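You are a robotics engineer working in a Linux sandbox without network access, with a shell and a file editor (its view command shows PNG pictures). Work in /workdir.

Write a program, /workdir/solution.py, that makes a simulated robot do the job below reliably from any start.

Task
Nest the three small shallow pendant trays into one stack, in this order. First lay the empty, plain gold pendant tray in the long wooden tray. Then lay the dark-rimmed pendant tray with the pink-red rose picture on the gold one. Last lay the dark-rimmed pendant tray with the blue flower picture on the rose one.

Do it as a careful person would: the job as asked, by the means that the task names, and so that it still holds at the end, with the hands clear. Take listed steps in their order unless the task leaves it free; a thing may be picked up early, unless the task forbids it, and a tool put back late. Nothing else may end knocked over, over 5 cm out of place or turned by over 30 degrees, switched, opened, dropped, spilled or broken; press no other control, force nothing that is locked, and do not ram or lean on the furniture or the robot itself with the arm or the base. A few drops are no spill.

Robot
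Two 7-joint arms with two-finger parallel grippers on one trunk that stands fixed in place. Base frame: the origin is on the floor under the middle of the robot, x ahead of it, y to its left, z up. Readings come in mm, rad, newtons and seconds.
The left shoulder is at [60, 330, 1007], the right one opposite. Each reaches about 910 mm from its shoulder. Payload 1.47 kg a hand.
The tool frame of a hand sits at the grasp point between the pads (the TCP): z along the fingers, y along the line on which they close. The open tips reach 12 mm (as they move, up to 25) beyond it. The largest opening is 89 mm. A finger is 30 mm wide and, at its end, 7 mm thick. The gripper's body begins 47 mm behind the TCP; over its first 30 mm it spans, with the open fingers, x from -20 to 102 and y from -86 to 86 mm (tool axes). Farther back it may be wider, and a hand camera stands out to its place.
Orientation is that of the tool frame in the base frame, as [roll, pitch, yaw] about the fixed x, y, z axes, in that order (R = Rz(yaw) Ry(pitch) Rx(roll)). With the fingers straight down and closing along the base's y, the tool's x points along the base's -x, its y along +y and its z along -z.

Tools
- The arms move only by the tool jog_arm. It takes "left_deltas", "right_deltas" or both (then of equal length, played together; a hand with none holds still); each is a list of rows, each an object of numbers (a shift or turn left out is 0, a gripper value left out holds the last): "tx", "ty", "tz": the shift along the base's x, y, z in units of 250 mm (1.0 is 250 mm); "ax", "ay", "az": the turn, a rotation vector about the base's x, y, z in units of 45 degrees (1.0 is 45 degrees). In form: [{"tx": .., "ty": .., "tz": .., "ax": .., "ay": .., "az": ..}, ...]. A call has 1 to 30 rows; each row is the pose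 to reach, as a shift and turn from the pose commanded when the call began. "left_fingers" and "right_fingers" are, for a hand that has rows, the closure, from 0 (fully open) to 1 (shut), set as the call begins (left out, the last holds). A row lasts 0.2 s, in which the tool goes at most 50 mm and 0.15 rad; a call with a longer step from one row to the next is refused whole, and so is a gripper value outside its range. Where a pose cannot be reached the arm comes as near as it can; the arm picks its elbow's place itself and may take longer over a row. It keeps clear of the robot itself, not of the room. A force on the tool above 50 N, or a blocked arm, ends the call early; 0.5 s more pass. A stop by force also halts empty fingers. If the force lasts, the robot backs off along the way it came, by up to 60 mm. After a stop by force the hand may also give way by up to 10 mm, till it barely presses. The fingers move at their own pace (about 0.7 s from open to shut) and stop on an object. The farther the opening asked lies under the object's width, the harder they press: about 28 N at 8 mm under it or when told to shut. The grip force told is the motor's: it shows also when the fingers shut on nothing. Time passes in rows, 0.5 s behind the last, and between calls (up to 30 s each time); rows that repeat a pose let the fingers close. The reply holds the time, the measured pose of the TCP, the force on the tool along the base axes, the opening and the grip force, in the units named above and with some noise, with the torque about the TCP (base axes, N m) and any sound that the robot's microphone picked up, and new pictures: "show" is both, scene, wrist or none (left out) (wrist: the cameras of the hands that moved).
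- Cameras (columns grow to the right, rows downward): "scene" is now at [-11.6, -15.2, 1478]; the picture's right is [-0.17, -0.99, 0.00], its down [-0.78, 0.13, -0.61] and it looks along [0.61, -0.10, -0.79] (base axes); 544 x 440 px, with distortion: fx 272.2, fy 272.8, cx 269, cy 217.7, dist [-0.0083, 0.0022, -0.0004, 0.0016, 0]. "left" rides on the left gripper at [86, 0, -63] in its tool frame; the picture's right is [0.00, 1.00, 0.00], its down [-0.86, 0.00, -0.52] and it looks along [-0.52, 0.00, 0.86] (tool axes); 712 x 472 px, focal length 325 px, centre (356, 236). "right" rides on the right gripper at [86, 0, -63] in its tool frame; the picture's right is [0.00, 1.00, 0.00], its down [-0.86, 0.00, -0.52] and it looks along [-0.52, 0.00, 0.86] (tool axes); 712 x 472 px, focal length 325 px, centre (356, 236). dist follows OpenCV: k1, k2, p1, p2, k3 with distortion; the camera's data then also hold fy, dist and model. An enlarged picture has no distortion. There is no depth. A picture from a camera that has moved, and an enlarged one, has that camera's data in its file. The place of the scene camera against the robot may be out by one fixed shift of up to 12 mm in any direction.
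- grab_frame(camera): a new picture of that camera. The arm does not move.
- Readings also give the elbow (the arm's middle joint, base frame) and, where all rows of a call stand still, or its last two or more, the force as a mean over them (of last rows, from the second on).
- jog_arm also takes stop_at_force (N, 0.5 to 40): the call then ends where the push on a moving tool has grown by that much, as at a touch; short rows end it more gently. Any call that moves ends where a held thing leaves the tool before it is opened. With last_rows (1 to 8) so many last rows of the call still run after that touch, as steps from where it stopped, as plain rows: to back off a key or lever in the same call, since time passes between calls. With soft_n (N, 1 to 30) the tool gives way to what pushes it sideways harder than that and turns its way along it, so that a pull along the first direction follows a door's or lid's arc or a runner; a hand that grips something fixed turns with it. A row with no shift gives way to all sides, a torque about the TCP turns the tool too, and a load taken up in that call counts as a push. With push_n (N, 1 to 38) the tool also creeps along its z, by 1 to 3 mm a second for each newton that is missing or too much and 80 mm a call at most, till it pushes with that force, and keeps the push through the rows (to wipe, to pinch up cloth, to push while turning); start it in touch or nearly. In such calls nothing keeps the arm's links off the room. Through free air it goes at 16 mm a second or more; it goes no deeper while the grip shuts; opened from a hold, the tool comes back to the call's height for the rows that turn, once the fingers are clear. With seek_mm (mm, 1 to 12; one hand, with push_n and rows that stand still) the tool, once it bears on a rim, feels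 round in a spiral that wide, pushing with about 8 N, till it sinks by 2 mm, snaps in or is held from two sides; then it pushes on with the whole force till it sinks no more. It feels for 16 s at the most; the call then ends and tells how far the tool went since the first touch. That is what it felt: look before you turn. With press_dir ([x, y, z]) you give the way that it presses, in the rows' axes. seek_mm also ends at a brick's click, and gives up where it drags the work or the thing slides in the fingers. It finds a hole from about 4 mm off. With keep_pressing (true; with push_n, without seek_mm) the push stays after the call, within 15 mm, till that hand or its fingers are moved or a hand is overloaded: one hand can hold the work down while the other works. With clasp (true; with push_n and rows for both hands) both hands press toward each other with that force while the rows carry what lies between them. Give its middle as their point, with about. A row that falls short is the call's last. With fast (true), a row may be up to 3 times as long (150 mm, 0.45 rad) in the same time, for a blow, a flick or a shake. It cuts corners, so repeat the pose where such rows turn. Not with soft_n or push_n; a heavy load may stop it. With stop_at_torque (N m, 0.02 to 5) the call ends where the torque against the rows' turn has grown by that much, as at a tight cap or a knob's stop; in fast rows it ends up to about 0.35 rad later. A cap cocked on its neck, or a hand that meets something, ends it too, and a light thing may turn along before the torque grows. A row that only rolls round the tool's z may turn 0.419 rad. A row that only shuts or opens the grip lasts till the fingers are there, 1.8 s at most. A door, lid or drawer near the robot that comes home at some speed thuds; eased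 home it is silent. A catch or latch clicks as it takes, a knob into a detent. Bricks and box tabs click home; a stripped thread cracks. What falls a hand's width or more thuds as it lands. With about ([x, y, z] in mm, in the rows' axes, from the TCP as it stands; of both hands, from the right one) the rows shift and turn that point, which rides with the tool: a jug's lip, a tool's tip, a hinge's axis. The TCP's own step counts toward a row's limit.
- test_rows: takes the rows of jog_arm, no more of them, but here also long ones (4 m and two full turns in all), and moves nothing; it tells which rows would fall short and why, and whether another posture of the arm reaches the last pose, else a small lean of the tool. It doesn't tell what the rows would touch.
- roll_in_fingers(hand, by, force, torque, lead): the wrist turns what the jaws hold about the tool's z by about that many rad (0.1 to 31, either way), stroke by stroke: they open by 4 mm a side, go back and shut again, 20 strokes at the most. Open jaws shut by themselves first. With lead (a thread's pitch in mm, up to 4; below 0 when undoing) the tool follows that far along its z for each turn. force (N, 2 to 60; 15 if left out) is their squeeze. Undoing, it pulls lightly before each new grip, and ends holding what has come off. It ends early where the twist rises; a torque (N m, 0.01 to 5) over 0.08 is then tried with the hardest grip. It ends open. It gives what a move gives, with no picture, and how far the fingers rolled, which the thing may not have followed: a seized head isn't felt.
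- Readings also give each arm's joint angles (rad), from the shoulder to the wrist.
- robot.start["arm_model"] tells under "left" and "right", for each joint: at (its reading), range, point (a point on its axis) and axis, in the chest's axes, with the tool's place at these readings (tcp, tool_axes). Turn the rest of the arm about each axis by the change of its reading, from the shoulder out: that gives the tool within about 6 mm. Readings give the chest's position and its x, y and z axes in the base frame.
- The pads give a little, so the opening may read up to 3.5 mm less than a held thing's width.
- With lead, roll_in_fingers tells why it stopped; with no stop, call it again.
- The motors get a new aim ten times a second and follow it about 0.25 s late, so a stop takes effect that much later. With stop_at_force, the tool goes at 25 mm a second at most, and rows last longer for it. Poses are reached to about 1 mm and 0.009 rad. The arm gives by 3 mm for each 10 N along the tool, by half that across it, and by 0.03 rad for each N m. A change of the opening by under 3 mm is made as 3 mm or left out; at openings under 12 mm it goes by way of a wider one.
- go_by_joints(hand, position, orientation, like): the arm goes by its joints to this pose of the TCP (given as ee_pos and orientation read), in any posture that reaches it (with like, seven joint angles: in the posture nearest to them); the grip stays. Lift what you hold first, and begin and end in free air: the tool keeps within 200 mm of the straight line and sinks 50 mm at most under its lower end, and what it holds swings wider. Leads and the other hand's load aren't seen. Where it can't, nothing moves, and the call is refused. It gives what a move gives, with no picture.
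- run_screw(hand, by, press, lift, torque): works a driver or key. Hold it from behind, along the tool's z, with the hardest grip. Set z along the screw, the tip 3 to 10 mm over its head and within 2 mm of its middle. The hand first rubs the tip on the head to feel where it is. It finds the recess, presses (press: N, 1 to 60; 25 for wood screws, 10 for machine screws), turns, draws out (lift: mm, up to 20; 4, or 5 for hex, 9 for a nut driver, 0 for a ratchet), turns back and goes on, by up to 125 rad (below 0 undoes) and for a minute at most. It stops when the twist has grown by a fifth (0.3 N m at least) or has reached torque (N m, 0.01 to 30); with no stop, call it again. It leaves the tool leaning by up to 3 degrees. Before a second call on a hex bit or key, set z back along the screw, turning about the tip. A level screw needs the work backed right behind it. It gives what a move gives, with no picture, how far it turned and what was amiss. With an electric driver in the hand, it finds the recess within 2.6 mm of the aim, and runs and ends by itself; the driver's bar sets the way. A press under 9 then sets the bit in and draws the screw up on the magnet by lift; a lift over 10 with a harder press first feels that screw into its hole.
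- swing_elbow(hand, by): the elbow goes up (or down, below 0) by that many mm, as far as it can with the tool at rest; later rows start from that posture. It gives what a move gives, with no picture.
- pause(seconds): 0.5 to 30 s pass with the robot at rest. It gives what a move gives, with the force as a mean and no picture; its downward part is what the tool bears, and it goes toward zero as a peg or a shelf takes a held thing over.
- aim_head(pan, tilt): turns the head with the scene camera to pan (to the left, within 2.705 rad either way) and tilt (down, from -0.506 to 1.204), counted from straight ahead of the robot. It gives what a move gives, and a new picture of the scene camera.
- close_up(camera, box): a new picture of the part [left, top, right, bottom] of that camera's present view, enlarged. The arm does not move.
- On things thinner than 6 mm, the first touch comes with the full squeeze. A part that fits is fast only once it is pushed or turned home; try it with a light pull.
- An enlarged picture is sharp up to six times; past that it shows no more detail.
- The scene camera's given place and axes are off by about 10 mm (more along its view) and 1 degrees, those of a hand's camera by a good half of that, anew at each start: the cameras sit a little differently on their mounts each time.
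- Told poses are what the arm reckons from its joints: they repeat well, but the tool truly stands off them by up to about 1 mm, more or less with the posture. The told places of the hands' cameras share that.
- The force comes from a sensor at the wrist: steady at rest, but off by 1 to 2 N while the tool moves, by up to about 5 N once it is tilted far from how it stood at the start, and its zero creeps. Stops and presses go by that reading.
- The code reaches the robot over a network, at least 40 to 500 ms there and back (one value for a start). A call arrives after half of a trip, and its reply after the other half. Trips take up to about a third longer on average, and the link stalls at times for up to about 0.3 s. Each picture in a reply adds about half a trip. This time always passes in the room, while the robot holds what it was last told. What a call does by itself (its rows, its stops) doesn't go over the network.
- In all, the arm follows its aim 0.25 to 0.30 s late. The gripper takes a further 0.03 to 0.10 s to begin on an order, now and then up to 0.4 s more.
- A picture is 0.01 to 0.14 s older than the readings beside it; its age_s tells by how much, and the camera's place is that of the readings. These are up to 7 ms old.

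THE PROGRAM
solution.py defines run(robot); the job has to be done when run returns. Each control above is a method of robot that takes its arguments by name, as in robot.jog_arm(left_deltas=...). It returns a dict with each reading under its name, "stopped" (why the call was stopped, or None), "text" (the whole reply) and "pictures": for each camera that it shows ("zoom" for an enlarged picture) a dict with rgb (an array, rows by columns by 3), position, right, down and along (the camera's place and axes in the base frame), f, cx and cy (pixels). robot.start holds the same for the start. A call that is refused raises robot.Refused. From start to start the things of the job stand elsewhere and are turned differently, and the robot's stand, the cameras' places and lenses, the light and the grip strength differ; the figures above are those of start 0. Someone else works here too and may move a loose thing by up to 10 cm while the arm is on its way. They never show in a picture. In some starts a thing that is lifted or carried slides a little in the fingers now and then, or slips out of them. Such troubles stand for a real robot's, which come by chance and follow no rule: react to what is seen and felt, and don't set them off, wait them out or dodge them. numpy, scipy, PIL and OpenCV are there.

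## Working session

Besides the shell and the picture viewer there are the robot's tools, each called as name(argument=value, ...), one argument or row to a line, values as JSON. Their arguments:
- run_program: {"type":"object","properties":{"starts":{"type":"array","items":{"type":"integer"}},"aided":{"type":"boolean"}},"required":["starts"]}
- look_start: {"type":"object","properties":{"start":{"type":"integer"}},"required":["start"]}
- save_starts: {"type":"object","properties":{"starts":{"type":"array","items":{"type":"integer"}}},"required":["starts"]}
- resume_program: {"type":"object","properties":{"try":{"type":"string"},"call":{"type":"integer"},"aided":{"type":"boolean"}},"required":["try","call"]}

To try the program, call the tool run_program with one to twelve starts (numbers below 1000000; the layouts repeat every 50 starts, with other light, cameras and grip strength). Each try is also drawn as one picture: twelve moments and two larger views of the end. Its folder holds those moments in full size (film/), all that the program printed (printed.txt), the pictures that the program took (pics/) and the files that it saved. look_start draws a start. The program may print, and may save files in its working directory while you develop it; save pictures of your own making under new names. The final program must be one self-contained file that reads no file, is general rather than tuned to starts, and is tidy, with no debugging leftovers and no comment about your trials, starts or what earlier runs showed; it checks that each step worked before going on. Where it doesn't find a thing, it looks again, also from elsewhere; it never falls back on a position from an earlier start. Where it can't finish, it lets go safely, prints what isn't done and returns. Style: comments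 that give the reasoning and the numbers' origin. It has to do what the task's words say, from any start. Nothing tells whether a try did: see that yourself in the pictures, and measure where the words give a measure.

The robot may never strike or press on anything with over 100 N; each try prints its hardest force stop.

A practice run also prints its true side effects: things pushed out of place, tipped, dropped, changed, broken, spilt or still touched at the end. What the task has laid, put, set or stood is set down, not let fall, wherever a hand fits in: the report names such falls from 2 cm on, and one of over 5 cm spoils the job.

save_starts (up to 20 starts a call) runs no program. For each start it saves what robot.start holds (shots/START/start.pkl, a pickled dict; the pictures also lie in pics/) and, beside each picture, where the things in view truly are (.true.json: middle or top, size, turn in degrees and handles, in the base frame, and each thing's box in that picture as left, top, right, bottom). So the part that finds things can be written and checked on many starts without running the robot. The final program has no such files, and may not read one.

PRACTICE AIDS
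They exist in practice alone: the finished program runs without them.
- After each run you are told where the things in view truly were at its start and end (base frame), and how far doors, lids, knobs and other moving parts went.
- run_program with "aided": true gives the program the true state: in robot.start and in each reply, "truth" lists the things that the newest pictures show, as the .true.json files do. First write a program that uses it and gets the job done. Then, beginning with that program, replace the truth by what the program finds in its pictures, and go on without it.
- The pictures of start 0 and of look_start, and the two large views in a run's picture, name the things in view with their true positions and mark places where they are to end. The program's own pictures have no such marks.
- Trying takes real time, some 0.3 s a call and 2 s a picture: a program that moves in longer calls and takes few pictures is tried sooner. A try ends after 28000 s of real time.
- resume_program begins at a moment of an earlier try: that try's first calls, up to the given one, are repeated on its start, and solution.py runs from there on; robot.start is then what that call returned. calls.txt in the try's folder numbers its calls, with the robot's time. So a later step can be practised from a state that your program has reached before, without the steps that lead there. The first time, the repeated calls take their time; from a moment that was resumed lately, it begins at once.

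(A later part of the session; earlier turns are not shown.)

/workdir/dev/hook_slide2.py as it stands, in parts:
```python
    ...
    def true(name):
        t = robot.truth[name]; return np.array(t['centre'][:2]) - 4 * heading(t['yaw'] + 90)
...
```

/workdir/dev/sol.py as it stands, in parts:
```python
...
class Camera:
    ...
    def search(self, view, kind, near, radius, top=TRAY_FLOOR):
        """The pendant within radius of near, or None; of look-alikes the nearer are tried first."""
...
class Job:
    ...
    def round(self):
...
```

```bash
cd /workdir && cat > stats.py <<'E'
import re,glob,sys,numpy as np,collections
S=collections.defaultdict(list)
for d in sorted(glob.glob('runs/0*_start*')):
    if d.split('/')[1][:3] not in sys.argv[1:]: continue
    z=None; true={}; pend=[]
    for l in open(d+'/debug.txt'):
        m=re.match(r'      #\d+ \w t\d+ \d+ \[([^\]]*)\]',l)
        if m: z=float(m[1].split()[2])
        if 'TRUE' in l:
            for k,x,y,tz,t in re.findall(r'(empt|rose|blue) \[ *(\S+) +([^\] ]+) *\] z(\d+) t(\d+)',l): true[k]=(float(x),float(y),float(tz),float(t))
        m=re.search(r'measure \(view, (\w+).*-> Disc\(\[([^\]]*)\] tilt (\S+)',l)
        if m and z: pend.append((m[1],[float(v) for v in m[2].split()],float(m[3]),z))
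        if (m and z and z<850) or l.startswith('   locate'):
            if not pend: continue
            k,c,t,zz=pend[-1]; pend=[]; T=true.get({'gold':'empt'}.get(k,k))
            if T and T[3]==0 and np.hypot(c[0]-T[0],c[1]-T[1])<5 and abs(c[2]-T[2])<6:
                S[('gold' if k=='gold' else 'pict','LOOK' if zz>850 else 'HOVER' if zz>792 else 'CARRY')].append((t,c[2]-T[2]))
for k,v in sorted(S.items()):
    v=np.array(v); print(k,len(v),'tilt pct50/90/max',np.percentile(v[:,0],[50,90,100]).round(1),'dz min/10/50/90/max',np.percentile(v[:,1],[0,10,50,90,100]).round(1))
E
python stats.py 010 011 014; grep -E '^      #(4[4-9]|5[0-6]) ' runs/014_start11/debug.txt | sed 's/ q \[[^]]*\]//' | cut -c1-110; grep -A12 -m1 '>> slide' runs/014_start11/debug.txt | grep measure | cut -c1-170
```

```text
('gold', 'CARRY') 15 tilt pct50/90/max [0.8 1.7 2.6] dz min/10/50/90/max [-0.6  0.1  0.3  1.5  2. ]
('gold', 'HOVER') 111 tilt pct50/90/max [0.5 1.3 7.1] dz min/10/50/90/max [-2.2 -0.1  1.8  2.4  2.6]
('gold', 'LOOK') 91 tilt pct50/90/max [0.9 2.2 4.4] dz min/10/50/90/max [-1.  -0.1  1.3  2.7  2.9]
('pict', 'CARRY') 10 tilt pct50/90/max [0.4 0.7 0.7] dz min/10/50/90/max [-0.5 -0.2  0.3  0.8  1.3]
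('pict', 'HOVER') 108 tilt pct50/90/max [0.3 0.6 1. ] dz min/10/50/90/max [-1.3 -0.5  0.3  0.9  2. ]
('pict', 'LOOK') 107 tilt pct50/90/max [0.4 0.7 1. ] dz min/10/50/90/max [-1.5 -1.1 -0.4  0.3  1.3]
      #44 l t58 18 [536.8 201.1 890.4] F [0.0, 0.2, -0.2] gap 88.8 
      #45 l t59 4 [536.2 208.  821.4] F [-0.1, 0.8, -0.2] gap 88.8 
      #48 l t61 1 [534.6 206.8 800.2] F [0.1, -0.1, 0.0] gap 0.0 
      #49 l t62 4 [535.1 208.  781.6] F [-0.1, -0.1, 0.0] gap 0.0 
      #50 l t65 10 [535.3 207.  769.6] F [0.0, 0.3, 0.0] gap 0.0 stopped in row 10 (left hand): the force on t
      #51 l t68 10 [543.7 179.9 769.5] F [-0.4, 2.1, 3.2] gap 0.0 
      #52 l t69 3 [544.3 179.7 809.3] F [0.0, 0.1, -0.3] gap 0.0 
      #53 l t71 4 [544.7 177.  888.9] F [-0.5, 0.7, -0.8] gap 88.5 
      #56 l t72 2 [523.3 128.2 890.9] F [0.0, 0.6, -0.3] gap 88.5 
     measure (view, gold, Disc([537.2 201.1 769.1] tilt 2.7 eye 36.0)) -> Disc([537.4 201.3 768.3] tilt 2.4 eye 40.0) #47
```

```bash
cd /workdir && cat dev/sol.py | sed -n 1,520p
```

```text
"""Nest three pendant trays in the long wooden tray: the gold one, the rose on it, the blue flower on top.

The job runs as rounds of "look, decide, do one thing". A round finds the pendant whose turn it is and
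either accepts it as laid, slides it to where it can be gripped, sets it down for the other hand, or lays
it. Since every round begins with a look, a slip or a thing moved by someone else costs only a round.

Lengths are in mm, angles in degrees, places in the base frame.
"""
from collections import namedtuple

import cv2
import numpy as np
from scipy.ndimage import gaussian_filter1d
from scipy.optimize import least_squares
from scipy.spatial.transform import Rotation

GOLD, ROSE, BLUE = ORDER = ("gold", "rose", "blue flower")

# Sizes of the things. A pendant is a 32 x 3 dish with a rim of about 1 and an eyelet of 8 on one side;
# the wooden tray is 270 x 110 x 14, with walls of 5 and a floor of 4.
TABLE, TRAY_FLOOR, WALL_TOP = 760.0, 764.0, 774.0
RADIUS, PICTURE_RADIUS, THICK = 16.0, 14.9, 3.0
EYELET_AT, EYELET_RADIUS = 20.0, 3.5
TRAY_HALF, WALL = np.array([135.0, 55.0]), 5.0

# The hand. All places of a hand are those of its "tip": the point between the fingertips.
TIP = 25.0                    # the fingertips stand this far beyond the TCP at a pendant's width
WRIST = 260.0                 # from the tip back to the wrist
REACH = 705.0                 # from shoulder to wrist: a little short of the straight arm
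FULL_GAP = 89.0
OPEN_GAP = 45.0               # 6.5 of play on either side of a pendant, and still fits the tray
WIDE_GAP = 57.0               # also clears an eyelet that points at a finger
GRIP_GAP = 22.0               # 10 under the pendant's width gives the full squeeze
HOLD_GAP = 28.0               # held, the gap reads over this (the pads give up to 3.5); empty, GRIP_GAP
OPEN_TIPS = 1.5               # at OPEN_GAP the fingertips stand this much short of the tip
FINGER_HALF, FINGER_THICK = 15.0, 10.0    # 7 thick at the end, about 10 at the height of the tray's wall
TWISTS = np.arange(20.0, 341.0, 5.0)      # the last joint's range leaves out 20 either side of twist 0
UPRIGHT = np.zeros(2)
FINGERS_DOWN = Rotation.from_matrix(np.diag([-1.0, 1.0, -1.0]))

# Heights of the tip.
CARRY = WALL_TOP + 9          # just over the wall, so that a pendant that slips falls only 2 cm
HOVER = 800.0                 # a close look; what lies below is still seen past the fingers
LOOK = 890.0                  # shows 10 cm all round, as far as a thing may have been moved
SURVEY = 960.0                # shows the whole wooden tray
PARK = np.array([450.0, 660.0, 995.0])    # beside the scene camera's view of the table, over all on it

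DISH_HOOK = 11.0              # the edge of the shut fingers meets the rim this far from a pendant's middle
DISH_TOUCH = DISH_HOOK - 4    # and is set into the dish with 4 to spare
SIGHT_OFFSET = 36.0           # a pendant this far toward the hand camera isn't hidden by the held one
NESTED = 3.0                  # pendants count as nested within a tenth of their width
FLAT = 4.0                    # a pendant with an edge up on another leans by 5.4 at least
STEEP = 16.0                  # on a steeper one a finger slips instead of drawing it
ROUNDS = 60                   # a plain job takes 6 rounds; the rest is for slips and slides
ANGLES = np.arange(0.0, 360.0, 4.0)


Grip = namedtuple("Grip", "tip twist gap floor")


class Mishap(Exception):
    """A step did not work; the next round looks at how things stand."""


class Unfinished(Exception):
    """The job cannot be finished."""


# ---------------------------------------------------------------- geometry

def heading(degrees):
    angle = np.radians(degrees)
    return np.stack([np.cos(angle), np.sin(angle)], -1)


def direction(xy):
    return np.degrees(np.arctan2(xy[..., 1], xy[..., 0]))


def length(vectors):
    return np.linalg.norm(vectors, axis=-1)


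def skew(a, b):
    """The angle between two lines, 0 to 90."""
    return np.abs((a - b + 90) % 180 - 90)


def point(xy, z):
    xy = np.asarray(xy, float)[..., :2]
    return np.concatenate([xy, np.broadcast_to(z, xy.shape[:-1])[..., None]], -1)


def grid(low, high, step):
    return np.stack(np.meshgrid(*(np.arange(a, b + step / 2, step) for a, b in zip(low, high)), indexing="ij"), -1)


class Tray:
    """The outline of the wooden tray."""

    def __init__(self, middle, yaw):
        self.middle, self.yaw = np.array(middle, float), yaw
        self.axes = heading(np.array([yaw, yaw + 90]))

    def outside(self, xy):
        """The distance from the outline, below zero within it."""
        beyond = np.abs((xy - self.middle) @ self.axes.T) - TRAY_HALF
        return length(np.maximum(beyond, 0)) + np.minimum(beyond.max(-1), 0)

    def off_wall(self, xy):
        return np.abs(self.outside(xy) + WALL / 2) - WALL / 2

    def floor(self, xy):
        return np.where(self.outside(xy) < -WALL / 2, TRAY_FLOOR, TABLE)


class Disc:
    """The top face of a pendant. Its slope is the way its normal leans, in rad."""

    def __init__(self, centre, slope=(0.0, 0.0)):
        self.centre, self.slope = np.array(centre, float), np.array(slope, float)
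        self.xy, self.top = self.centre[:2], self.centre[2]
        self.tilt = np.degrees(length(self.slope))
        self.flat = self.tilt < FLAT
        self.axes = Rotation.from_rotvec([-self.slope[1], self.slope[0], 0]).as_matrix().T
        self.eyelet = self.view = None

    def at(self, offsets):
        return self.centre + offsets @ self.axes[:2]

    def rays(self, radii):
        return self.at(heading(ANGLES)[:, None] * np.asarray(radii)[:, None])


# ---------------------------------------------------------------- pictures

class View:
    """A picture with the place and axes of its camera."""

    def __init__(self, picture):
        self.rgb = np.asarray(picture["rgb"], np.float32)
        self.place = np.array(picture["position"], float)
        self.axes = np.array([picture[name] for name in ("right", "down", "along")], float)
        self.focal = np.array([picture["f"], picture.get("fy", picture["f"])])
        self.middle = np.array([picture["cx"], picture["cy"]])
        self.size = np.array(self.rgb.shape[1::-1])

    def pixels(self, points):
        local = (points - self.place) @ self.axes.T
        return self.middle + self.focal * local[..., :2] / np.maximum(local[..., 2:], 1e-3)

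    def colours(self, points):
        """The colours at a table of points, and which of them are in the picture."""
        at = self.pixels(points) - 0.5
        inside = np.clip(at, 0, self.size - 1)
        return cv2.remap(self.rgb, inside.astype(np.float32), None, cv2.INTER_LINEAR), (at == inside).all(-1)

    def box(self, points):
        """The part of the picture to enlarge for these points; a sixth at least, as less is no sharper."""
        at = self.pixels(points).reshape(-1, 2)
        span = np.clip(at.max(0) - at.min(0), self.size / 6, self.size)
        corner = np.clip((at.max(0) + at.min(0) - span) / 2, 0, self.size - span)
        return [int(v) for v in (*corner, *(corner + span))]


class Plan:
    """Pictures redrawn as seen from straight above, for things at height z."""

    def __init__(self, views, low, high, z, step):
        self.xy, self.step = grid(low, high, step), step
        self.rgb = np.zeros(self.xy.shape[:2] + (3,), np.float32)
        self.seen = np.zeros(self.xy.shape[:2], bool)
        for view in views:
            rgb, seen = view.colours(point(self.xy, z))
            self.rgb[seen & ~self.seen] = rgb[seen & ~self.seen]
            self.seen |= seen

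    def band_mean(self, values, distance, inner, outer, reach):
        """Round every cell: the mean of values where distance(offset) is in a band, and the share seen."""
        reach = self.step * np.ceil(reach / self.step)
        distances = distance(grid((-reach, -reach), (reach, reach), self.step))
        kernel = ((distances >= inner) & (distances <= outer)).astype(np.float32)
        total, share = (cv2.filter2D((layer * self.seen).astype(np.float32), -1, kernel / kernel.sum(),
                                     borderType=cv2.BORDER_CONSTANT) for layer in (values, 1))
        return total / np.maximum(share, 0.05), share

    def ring_mean(self, values, inner, outer):
        return self.band_mean(values, length, inner, outer, outer)


def tints(rgb):
    """Yellowness, redness and lightness as logarithms, so that the first two don't change with the light."""
    r, g, b = np.moveaxis(np.log(rgb + 8), -1, 0)    # the 8 keeps the grain of black parts colourless
    return g - b, r - g, (r + g + b) / 3


def goldness(rgb):
    """About 0.6 on gold, 0.45 where it glares, and near 0 on wood, which is as red as it is yellow."""
    yellow, red, _ = tints(rgb)
    return yellow - np.abs(red)


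def likeness(rgb, kind):
    """0 to 1: how far a colour is that of this pendant's face."""
    yellow, red, _ = tints(rgb)
    if kind == GOLD:
        return np.clip((goldness(rgb) - 0.1) / 0.35, 0, 1)
    if kind == ROSE:    # red less yellow is 0.8 on the rose and 0 on wood; purple has far less yellow
        return np.clip((red - yellow - 0.25) / 0.3, 0, 1) * (yellow > -0.35)
    return np.clip((-yellow - 0.05) / 0.2, 0, 1) * (red < 0.1)    # the flower's yellowness is -0.4


def brownness(rgb):
    """About 0.3 on the wooden tray and 0.1 on the whitewashed table."""
    yellow, red, _ = tints(rgb)
    return np.clip(np.minimum(yellow + 0.05, red), 0, 0.35)


def find_blobs(plan, kind):
    """Pendant-sized patches of the right colour as (score, place), best first. A pendant scores near 1."""
    like = likeness(plan.rgb, kind)
    inside, share = plan.ring_mean(like, 0, 14 if kind == GOLD else 11)
    around = plan.ring_mean(like, 17, 26)[0]
    if kind == GOLD:
        score = inside - around
    else:    # a flower fills about half of its picture, and has a dark border
        light = tints(plan.rgb)[2]
        dark = plan.ring_mean(light, 18, 24)[0] - plan.ring_mean(light, 11, 14)[0]
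        score = 2 * np.maximum(inside - 3 * around, 0) * np.clip(0.4 + dark, 0, 1)
    score[share < 0.8] = 0
    blobs = []
    while score.max() > 0.15 and len(blobs) < 4:
        cell = np.unravel_index(score.argmax(), score.shape)
        blobs.append((score[cell], plan.xy[cell]))
        score[length(plan.xy - plan.xy[cell]) < 25] = 0
    return blobs


def rim_edges(view, disc, kind, reach, blur):
    """The best edge on each ray, within reach of the disc's: the gold one's outline, or a picture's border."""
    step, margin = 0.05, 20
    radii = (RADIUS if kind == GOLD else PICTURE_RADIUS) + np.arange(-reach / step - margin, reach / step + margin) * step
    points = disc.rays(radii)
    rgb, seen = view.colours(points)
    rgb = gaussian_filter1d(rgb, blur / step, axis=1)
    if kind == GOLD:
        signal = -3 * np.clip(goldness(rgb), 0.05, 0.5)
    else:    # from the black border to the rim, both the light and the share of gold in it jump
        signal = np.log(np.maximum(rgb[..., :2].min(-1) - rgb[..., 2], 0) + 8) + tints(rgb)[2]
    shift = int(2 * blur / step)
    rise = gaussian_filter1d(np.roll(signal, -shift, 1) - np.roll(signal, shift, 1), blur / step, axis=1) * seen
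    rays, best = np.arange(len(ANGLES)), margin + rise[:, margin:-margin].argmax(1)
    return points[rays, best], radii[best], rise[rays, best] > 0.3    # grain stays well under 0.3


def on_one_oval(radii, strong):
    """The largest set of edges that one oval (two harmonics through five spread rays) passes within 0.6."""
    count = len(ANGLES)
    waves = np.c_[np.ones(count), heading(ANGLES), heading(2 * ANGLES)]
    random = np.random.default_rng(0)
    picks = (np.arange(5) * count // 5 + random.integers(0, count, (200, 1)) + random.integers(-5, 6, (200, 5))) % count
    ovals = np.linalg.solve(waves[picks], radii[picks][..., None])[..., 0] @ waves.T
    agree = (np.abs(ovals - radii) < 0.6) & strong
    return agree[agree.sum(1).argmax()]


def rim_misfit(view, disc, kind, edges):
    sight, rays = view.place - disc.centre, edges - view.place
    offsets = sight - rays * ((sight @ disc.axes[2]) / (rays @ disc.axes[2]))[:, None]
    radii = length(offsets)
    if kind != GOLD:
        return radii - PICTURE_RADIUS
    # The side wall that faces the camera may or may not look gold, so the edge may lie anywhere across it.
    side = np.maximum(THICK * (offsets @ sight) / radii / (sight @ disc.axes[2]), 0)
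    return radii - np.clip(radii, RADIUS, RADIUS + side)


def fit_pendant(view, kind, disc):
    """The pendant that lies about as disc does, or None. The rim's known size gives its distance."""
    pixel = length(disc.centre - view.place) / view.focal[0]
    blur = np.clip(0.6 * pixel, 0.15, 0.45)
    for reach in (8, 5, 2.5, 2.5 if kind == GOLD else 0.8):
        edges, radii, use = rim_edges(view, disc, kind, reach, blur)
        rough = reach > 3
        if rough:
            use = on_one_oval(radii, use)
        if use.mean() < 0.3:
            return None
        # An oval fits two tilts; the slope as an extra misfit picks the flatter.
        fit = least_squares(lambda p: np.r_[rim_misfit(view, Disc(p[:3], p[3:]), kind, edges[use]), p[3:]],
                            np.r_[disc.centre, disc.slope], loss="cauchy", f_scale=0.6 if rough else 0.15,
                            x_scale=[1, 1, 5, 0.1, 0.1], max_nfev=40)
        disc = Disc(fit.x[:3], fit.x[3:])
        if disc.tilt > 80:
            return None
    round_share = np.mean(use & (np.abs(rim_misfit(view, disc, kind, edges)) < 0.15 + pixel / 2))
    face = likeness(view.colours(disc.rays(np.sqrt(np.arange(4, 140, 8.0))))[0], kind).mean()
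    # Fingers may hide a third of the rim. Gold fills its whole face, a flower about half of it.
    if round_share < 0.55 or face < (0.8 if kind == GOLD else 0.12):
        return None
    # The eyelet is the place where a small ring is gold and its hole or its surroundings are not.
    centres, arcs = heading(ANGLES)[:, None] * EYELET_AT, heading(ANGLES[:, None] + np.arange(-100, 101, 10))
    ring, hole, beyond = (likeness(view.colours(disc.at(centres + radius * arcs))[0], GOLD).mean(1)
                          for radius in (EYELET_RADIUS, EYELET_RADIUS - 2, EYELET_RADIUS + 2))
    disc.eyelet, disc.view = ANGLES[np.argmax(ring - np.minimum(hole, beyond))], view
    return disc


def overhang(disc, layers):
    """How far a pendant under this one lies off its middle; 0 if no rim shows beside the stack."""
    lower = disc.centre - [0, 0, THICK]
    sight = (disc.view.place - lower)[:2] / (disc.view.place - lower)[2]
    shifts = grid((-24, -24), (24, 24), 0.5).reshape(-1, 1, 2)
    rim, beyond = (shifts + radius * heading(ANGLES[::2]) for radius in (RADIUS - 0.5, RADIUS + 1.5))
    heights = np.linspace(THICK, -THICK * layers, 5)
    shows = np.min([length(rim + height * sight) for height in heights], 0) > RADIUS + 0.5
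    on_rim, off_rim = (likeness(disc.view.colours(lower + point(at, 0))[0], GOLD) for at in (rim, beyond))
    # An arc has to be a third of the circle at least, so that eyelets alone stay under a half.
    score = ((on_rim - off_rim) * shows).sum(1) / np.maximum(shows.sum(1), shows.shape[1] / 3)
    return length(shifts[score.argmax(), 0]) if score.max() > 0.5 else 0.0


def find_tray(views, low, high):
    """Where an outline of the tray's size best parts brown from not brown; None if it does nowhere."""
    plan = Plan(views, low, high, (TABLE + WALL_TOP) / 2, 4.0)
    light = tints(plan.rgb)[2]
    brown = brownness(plan.rgb) * (1 + np.clip(np.median(light) - light, 0, 0.5))    # brown streaks are lighter
    best, tray = 0.08, None    # half of what the tray scores
    for yaw in range(0, 180, 5):
        (inside, share), (around, _) = (plan.band_mean(brown, Tray((0, 0), yaw).outside, *band, 170)
                                        for band in ((-24, 0), (0, 20)))
        score = (inside - around) * np.minimum(share / 0.8, 1)
        cell = np.unravel_index(score.argmax(), score.shape)
        if score[cell] > best:
            best, tray = score[cell], Tray(plan.xy[cell], yaw)
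    return tray


def refine_tray(view, tray):
    """The same in narrow bands along the outline that this camera sees, good to a mm or two."""
    spots, normals = [], []
    for normal in ((1, 0), (-1, 0), (0, 1), (0, -1)):
        along = np.abs(normal[::-1])
        half = TRAY_HALF @ along - 4
        spots.append(TRAY_HALF * normal + np.arange(-half, half, 3.0)[:, None] * along)
        normals.append(np.broadcast_to(normal, spots[-1].shape))
    spots, normals = np.vstack(spots), np.vstack(normals)

    def browner_outside(pose, band):
        axes = Tray(pose[:2], pose[2]).axes
        xy, out = pose[:2] + spots @ axes, normals @ axes
        # The outline is the foot of a wall that faces the camera, and the rounded top of one that faces away.
        z = np.where(((view.place[:2] - xy) * out).sum(1) > 0, TABLE, WALL_TOP - 2)
        across = np.linspace(-band, band, 12)
        rgb, seen = view.colours(point(xy[:, None] + across[:, None] * out[:, None], z[:, None]))
        return np.mean(brownness(rgb) @ np.sign(across) * seen.all(1))

    pose = np.r_[tray.middle, tray.yaw]
    for band, step in ((8, 3.0), (4, 1.0)):    # a quarter of a degree moves the ends by 0.6 mm
        poses = pose + step * grid((-3, -3, -3), (3, 3, 3), 1).reshape(-1, 3) * [1, 1, 0.25]
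        pose = min(poses, key=lambda pose: browner_outside(pose, band))
    return Tray(pose[:2], pose[2])


def find_front_edge(plan):
    """The table's near edge as (x at y = 0, slope): the line where dark, yellow wood turns into the pale top."""
    yellow, _, light = tints(plan.rgb)
    x, y = plan.xy[..., 0], plan.xy[..., 1]
    band, lines = int(16 / plan.step), []    # the table's front face looks about twice that wide
    for slope in np.arange(-0.12, 0.121, 0.005):
        row = np.round((x - slope * y - x.min()) / plan.step).astype(int)
        use = plan.seen & (row >= 0) & (np.abs(y) < 450)
        paleness = np.bincount(row[use], (light - 2 * yellow)[use]) / np.maximum(np.bincount(row[use]), 1)
        rise = np.convolve(paleness[:len(paleness) // 2], [1] * band + [-1] * band, "valid")
        lines.append((rise.max(), x.min() + (rise.argmax() + band) * plan.step, slope))
    return max(lines)[1:]


class Camera:
    """A camera of the robot. For a hand's camera, mount holds how it sits off its told place and axes."""

    def __init__(self, robot, name, arm=None):
        self.robot, self.name, self.arm = robot, name, arm
        self.mount = np.zeros(6)    # shift and rotation vector, in the tool's axes
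        self.calibrated = False

    def corrected(self, picture):
        view = View(picture)
        if self.arm:
            view.place += self.arm.rotation.apply(self.mount[:3])
            view.axes = Rotation.from_rotvec(self.arm.rotation.apply(self.mount[3:])).apply(view.axes)
        return view

    def grab(self):
        return self.corrected(self.robot.grab_frame(camera=self.name)["pictures"][self.name])

    def enlarge(self, view, points):
        return self.corrected(self.robot.close_up(camera=self.name, box=view.box(points))["pictures"]["zoom"])

    def measure(self, view, kind, guess):
        """The pendant that lies about as guess does, fitted in an enlarged picture; else None."""
        disc = fit_pendant(self.enlarge(view, Disc(guess.centre).rays([30.0])), kind, guess)
        # The round charms on the table are a fifth wider, so they would seem a sixth nearer than they are.
        if disc and abs(length(disc.centre - view.place) / length(guess.centre - view.place) - 1) < 0.11:
            return disc
        return None

    def search(self, view, kind, near, radius, top=TRAY_FLOOR):
        """The pendant within radius of near, or None; of look-alikes the nearer are tried first."""
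        blobs = find_blobs(Plan([view], near - radius - 30, near + radius + 30, top, 1.5), kind)
        for _, xy in sorted(blobs, key=lambda blob: length(blob[1] - near) / 300 - blob[0]):
            disc = self.measure(view, kind, Disc(point(xy, top)))
            if disc:
                return disc
        return None

    def calibrate(self, sightings, top):
        """Fit the mount so that sightings (tool rotation, disc) of one pendant, whose top is known, agree."""
        told = [(rotation, disc.view.place - rotation.apply(self.mount[:3]),
                 Rotation.from_rotvec(-self.mount[3:]).apply(rotation.inv().apply(disc.centre - disc.view.place)))
                for rotation, disc in sightings]

        def misfit(p):
            places = [place + rotation.apply(p[:3] + Rotation.from_rotvec(p[3:6]).apply(ray))
                      for rotation, place, ray in told]
            # A sighting is good to 0.5 mm, the mount's place to about 8 mm and its axes to 0.01 rad.
            return np.r_[(places - point(p[6:], top)).ravel(), p[:3] * 0.5 / 8, p[3:6] * 0.5 / 0.01]

        fit = least_squares(misfit, np.r_[self.mount, sightings[0][1].xy], x_scale=[1] * 3 + [0.01] * 3 + [1] * 2)
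        if np.abs(fit.fun).max() < 2.5:    # else the pendant was moved in between
            self.mount, self.calibrated = fit.x[:6], True


# ---------------------------------------------------------------- arms

class Arm:
    """An arm, moved by the place of its tip, its twist and its lean.

    The twist is the hand's turn about the vertical, 0 with the hand camera toward the shoulder. Counted that
    way it follows the last joint, so paths that stay within TWISTS never meet that joint's stops.
    The lean is a level vector: the way the wrist leans from over the tip, as long as the angle.
    """

    def __init__(self, robot, side):
        self.robot, self.side, self.reply = robot, side, robot.start
        self.sign = 1 if side == "left" else -1
        self.shoulder = np.array(robot.start["chest position"]) + robot.start["arm_model"][side]["point"][0]
        self.camera = Camera(robot, side, self)
        self.parked = False

    def reading(self, name):
        return self.reply[f"{self.side}_{name}"]

    @property
    def rotation(self):
        return Rotation.from_euler("xyz", self.reading("orientation"))

    @property
    def tip(self):
        return self.reading("ee_pos") + self.rotation.apply([0, 0, TIP])

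    @property
    def lean(self):
        back = self.rotation.apply([0, 0, -1])
        return heading(direction(back)) * np.degrees(np.arctan2(length(back[:2]), back[2]))

    @property
    def twist(self):
        turn = (self.attitude(self.tip, 0, self.lean).inv() * self.rotation).as_rotvec(degrees=True)
        return -turn[2] % 360

    def distance(self, xy):
        return length(xy[..., :2] - self.shoulder[:2])

    def camera_side(self, xy, twist):
        """The direction from the tip to the hand camera; the jaws close square to it."""
        return direction(xy[..., :2] - self.shoulder[:2]) + 180 + twist

    def attitude(self, tip, twist, lean):
        return (Rotation.from_rotvec([-lean[1], lean[0], 0], degrees=True)
                * Rotation.from_euler("z", self.camera_side(tip, twist) - 180, degrees=True) * FINGERS_DOWN)

    def within_reach(self, xy, z):
        """The nearest place to xy at height z that the upright hand reaches."""
        radius = np.sqrt(REACH ** 2 - (z + WRIST - self.shoulder[2]) ** 2)
        return point(self.shoulder[:2] + (xy - self.shoulder[:2]) * min(1, radius / self.distance(xy)), z)

    def jog(self, rows, gap=None, **options):
        if gap is not None:
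            options[f"{self.side}_fingers"] = 1 - gap / FULL_GAP
        self.reply = self.robot.jog_arm(**{f"{self.side}_deltas": rows}, **options)
        self.parked = False
        return self.reply["stopped"]

    def go(self, tip, twist=None, lean=None, step=45.0, **options):
        """Go straight to a pose in rows of step mm and 7 degrees at most; tell why it stopped early, if so."""
        start = np.r_[self.tip, self.twist, self.lean]
        end = np.r_[tip, start[3] if twist is None else twist, UPRIGHT if lean is None else lean]
        turn = abs(end[3] - start[3]) + length(end[4:] - start[4:]) + np.degrees(length(end[:2] - start[:2]) / 450)
        count = int(max(length(end[:3] - start[:3]) / step, turn / 7)) + 1
        path = np.linspace(start, end, count + 1)[1:]
        for part in np.array_split(path, -(-count // 30)):
            rows = []
            for pose in part:
                attitude = self.attitude(pose[:3], pose[3], pose[4:])
                shift = pose[:3] - attitude.apply([0, 0, TIP]) - self.reading("ee_pos")
                turn = (attitude * self.rotation.inv()).as_rotvec(degrees=True)
                rows.append(dict(zip(("tx", "ty", "tz", "ax", "ay", "az"), np.r_[shift / 250, turn / 45].tolist())))
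            stopped = self.jog(rows, **options)
            if stopped:
                return stopped
        return None

    def move(self, tip, twist=None, lean=None, **options):
        """Go through free air, and make sure of arriving."""
        stopped = self.go(tip, twist, lean, **options)
        if stopped or length(self.tip - tip) > 6:
            raise Mishap(stopped or "the hand fell short")

    def touch_down(self, tip, lean=None):
```

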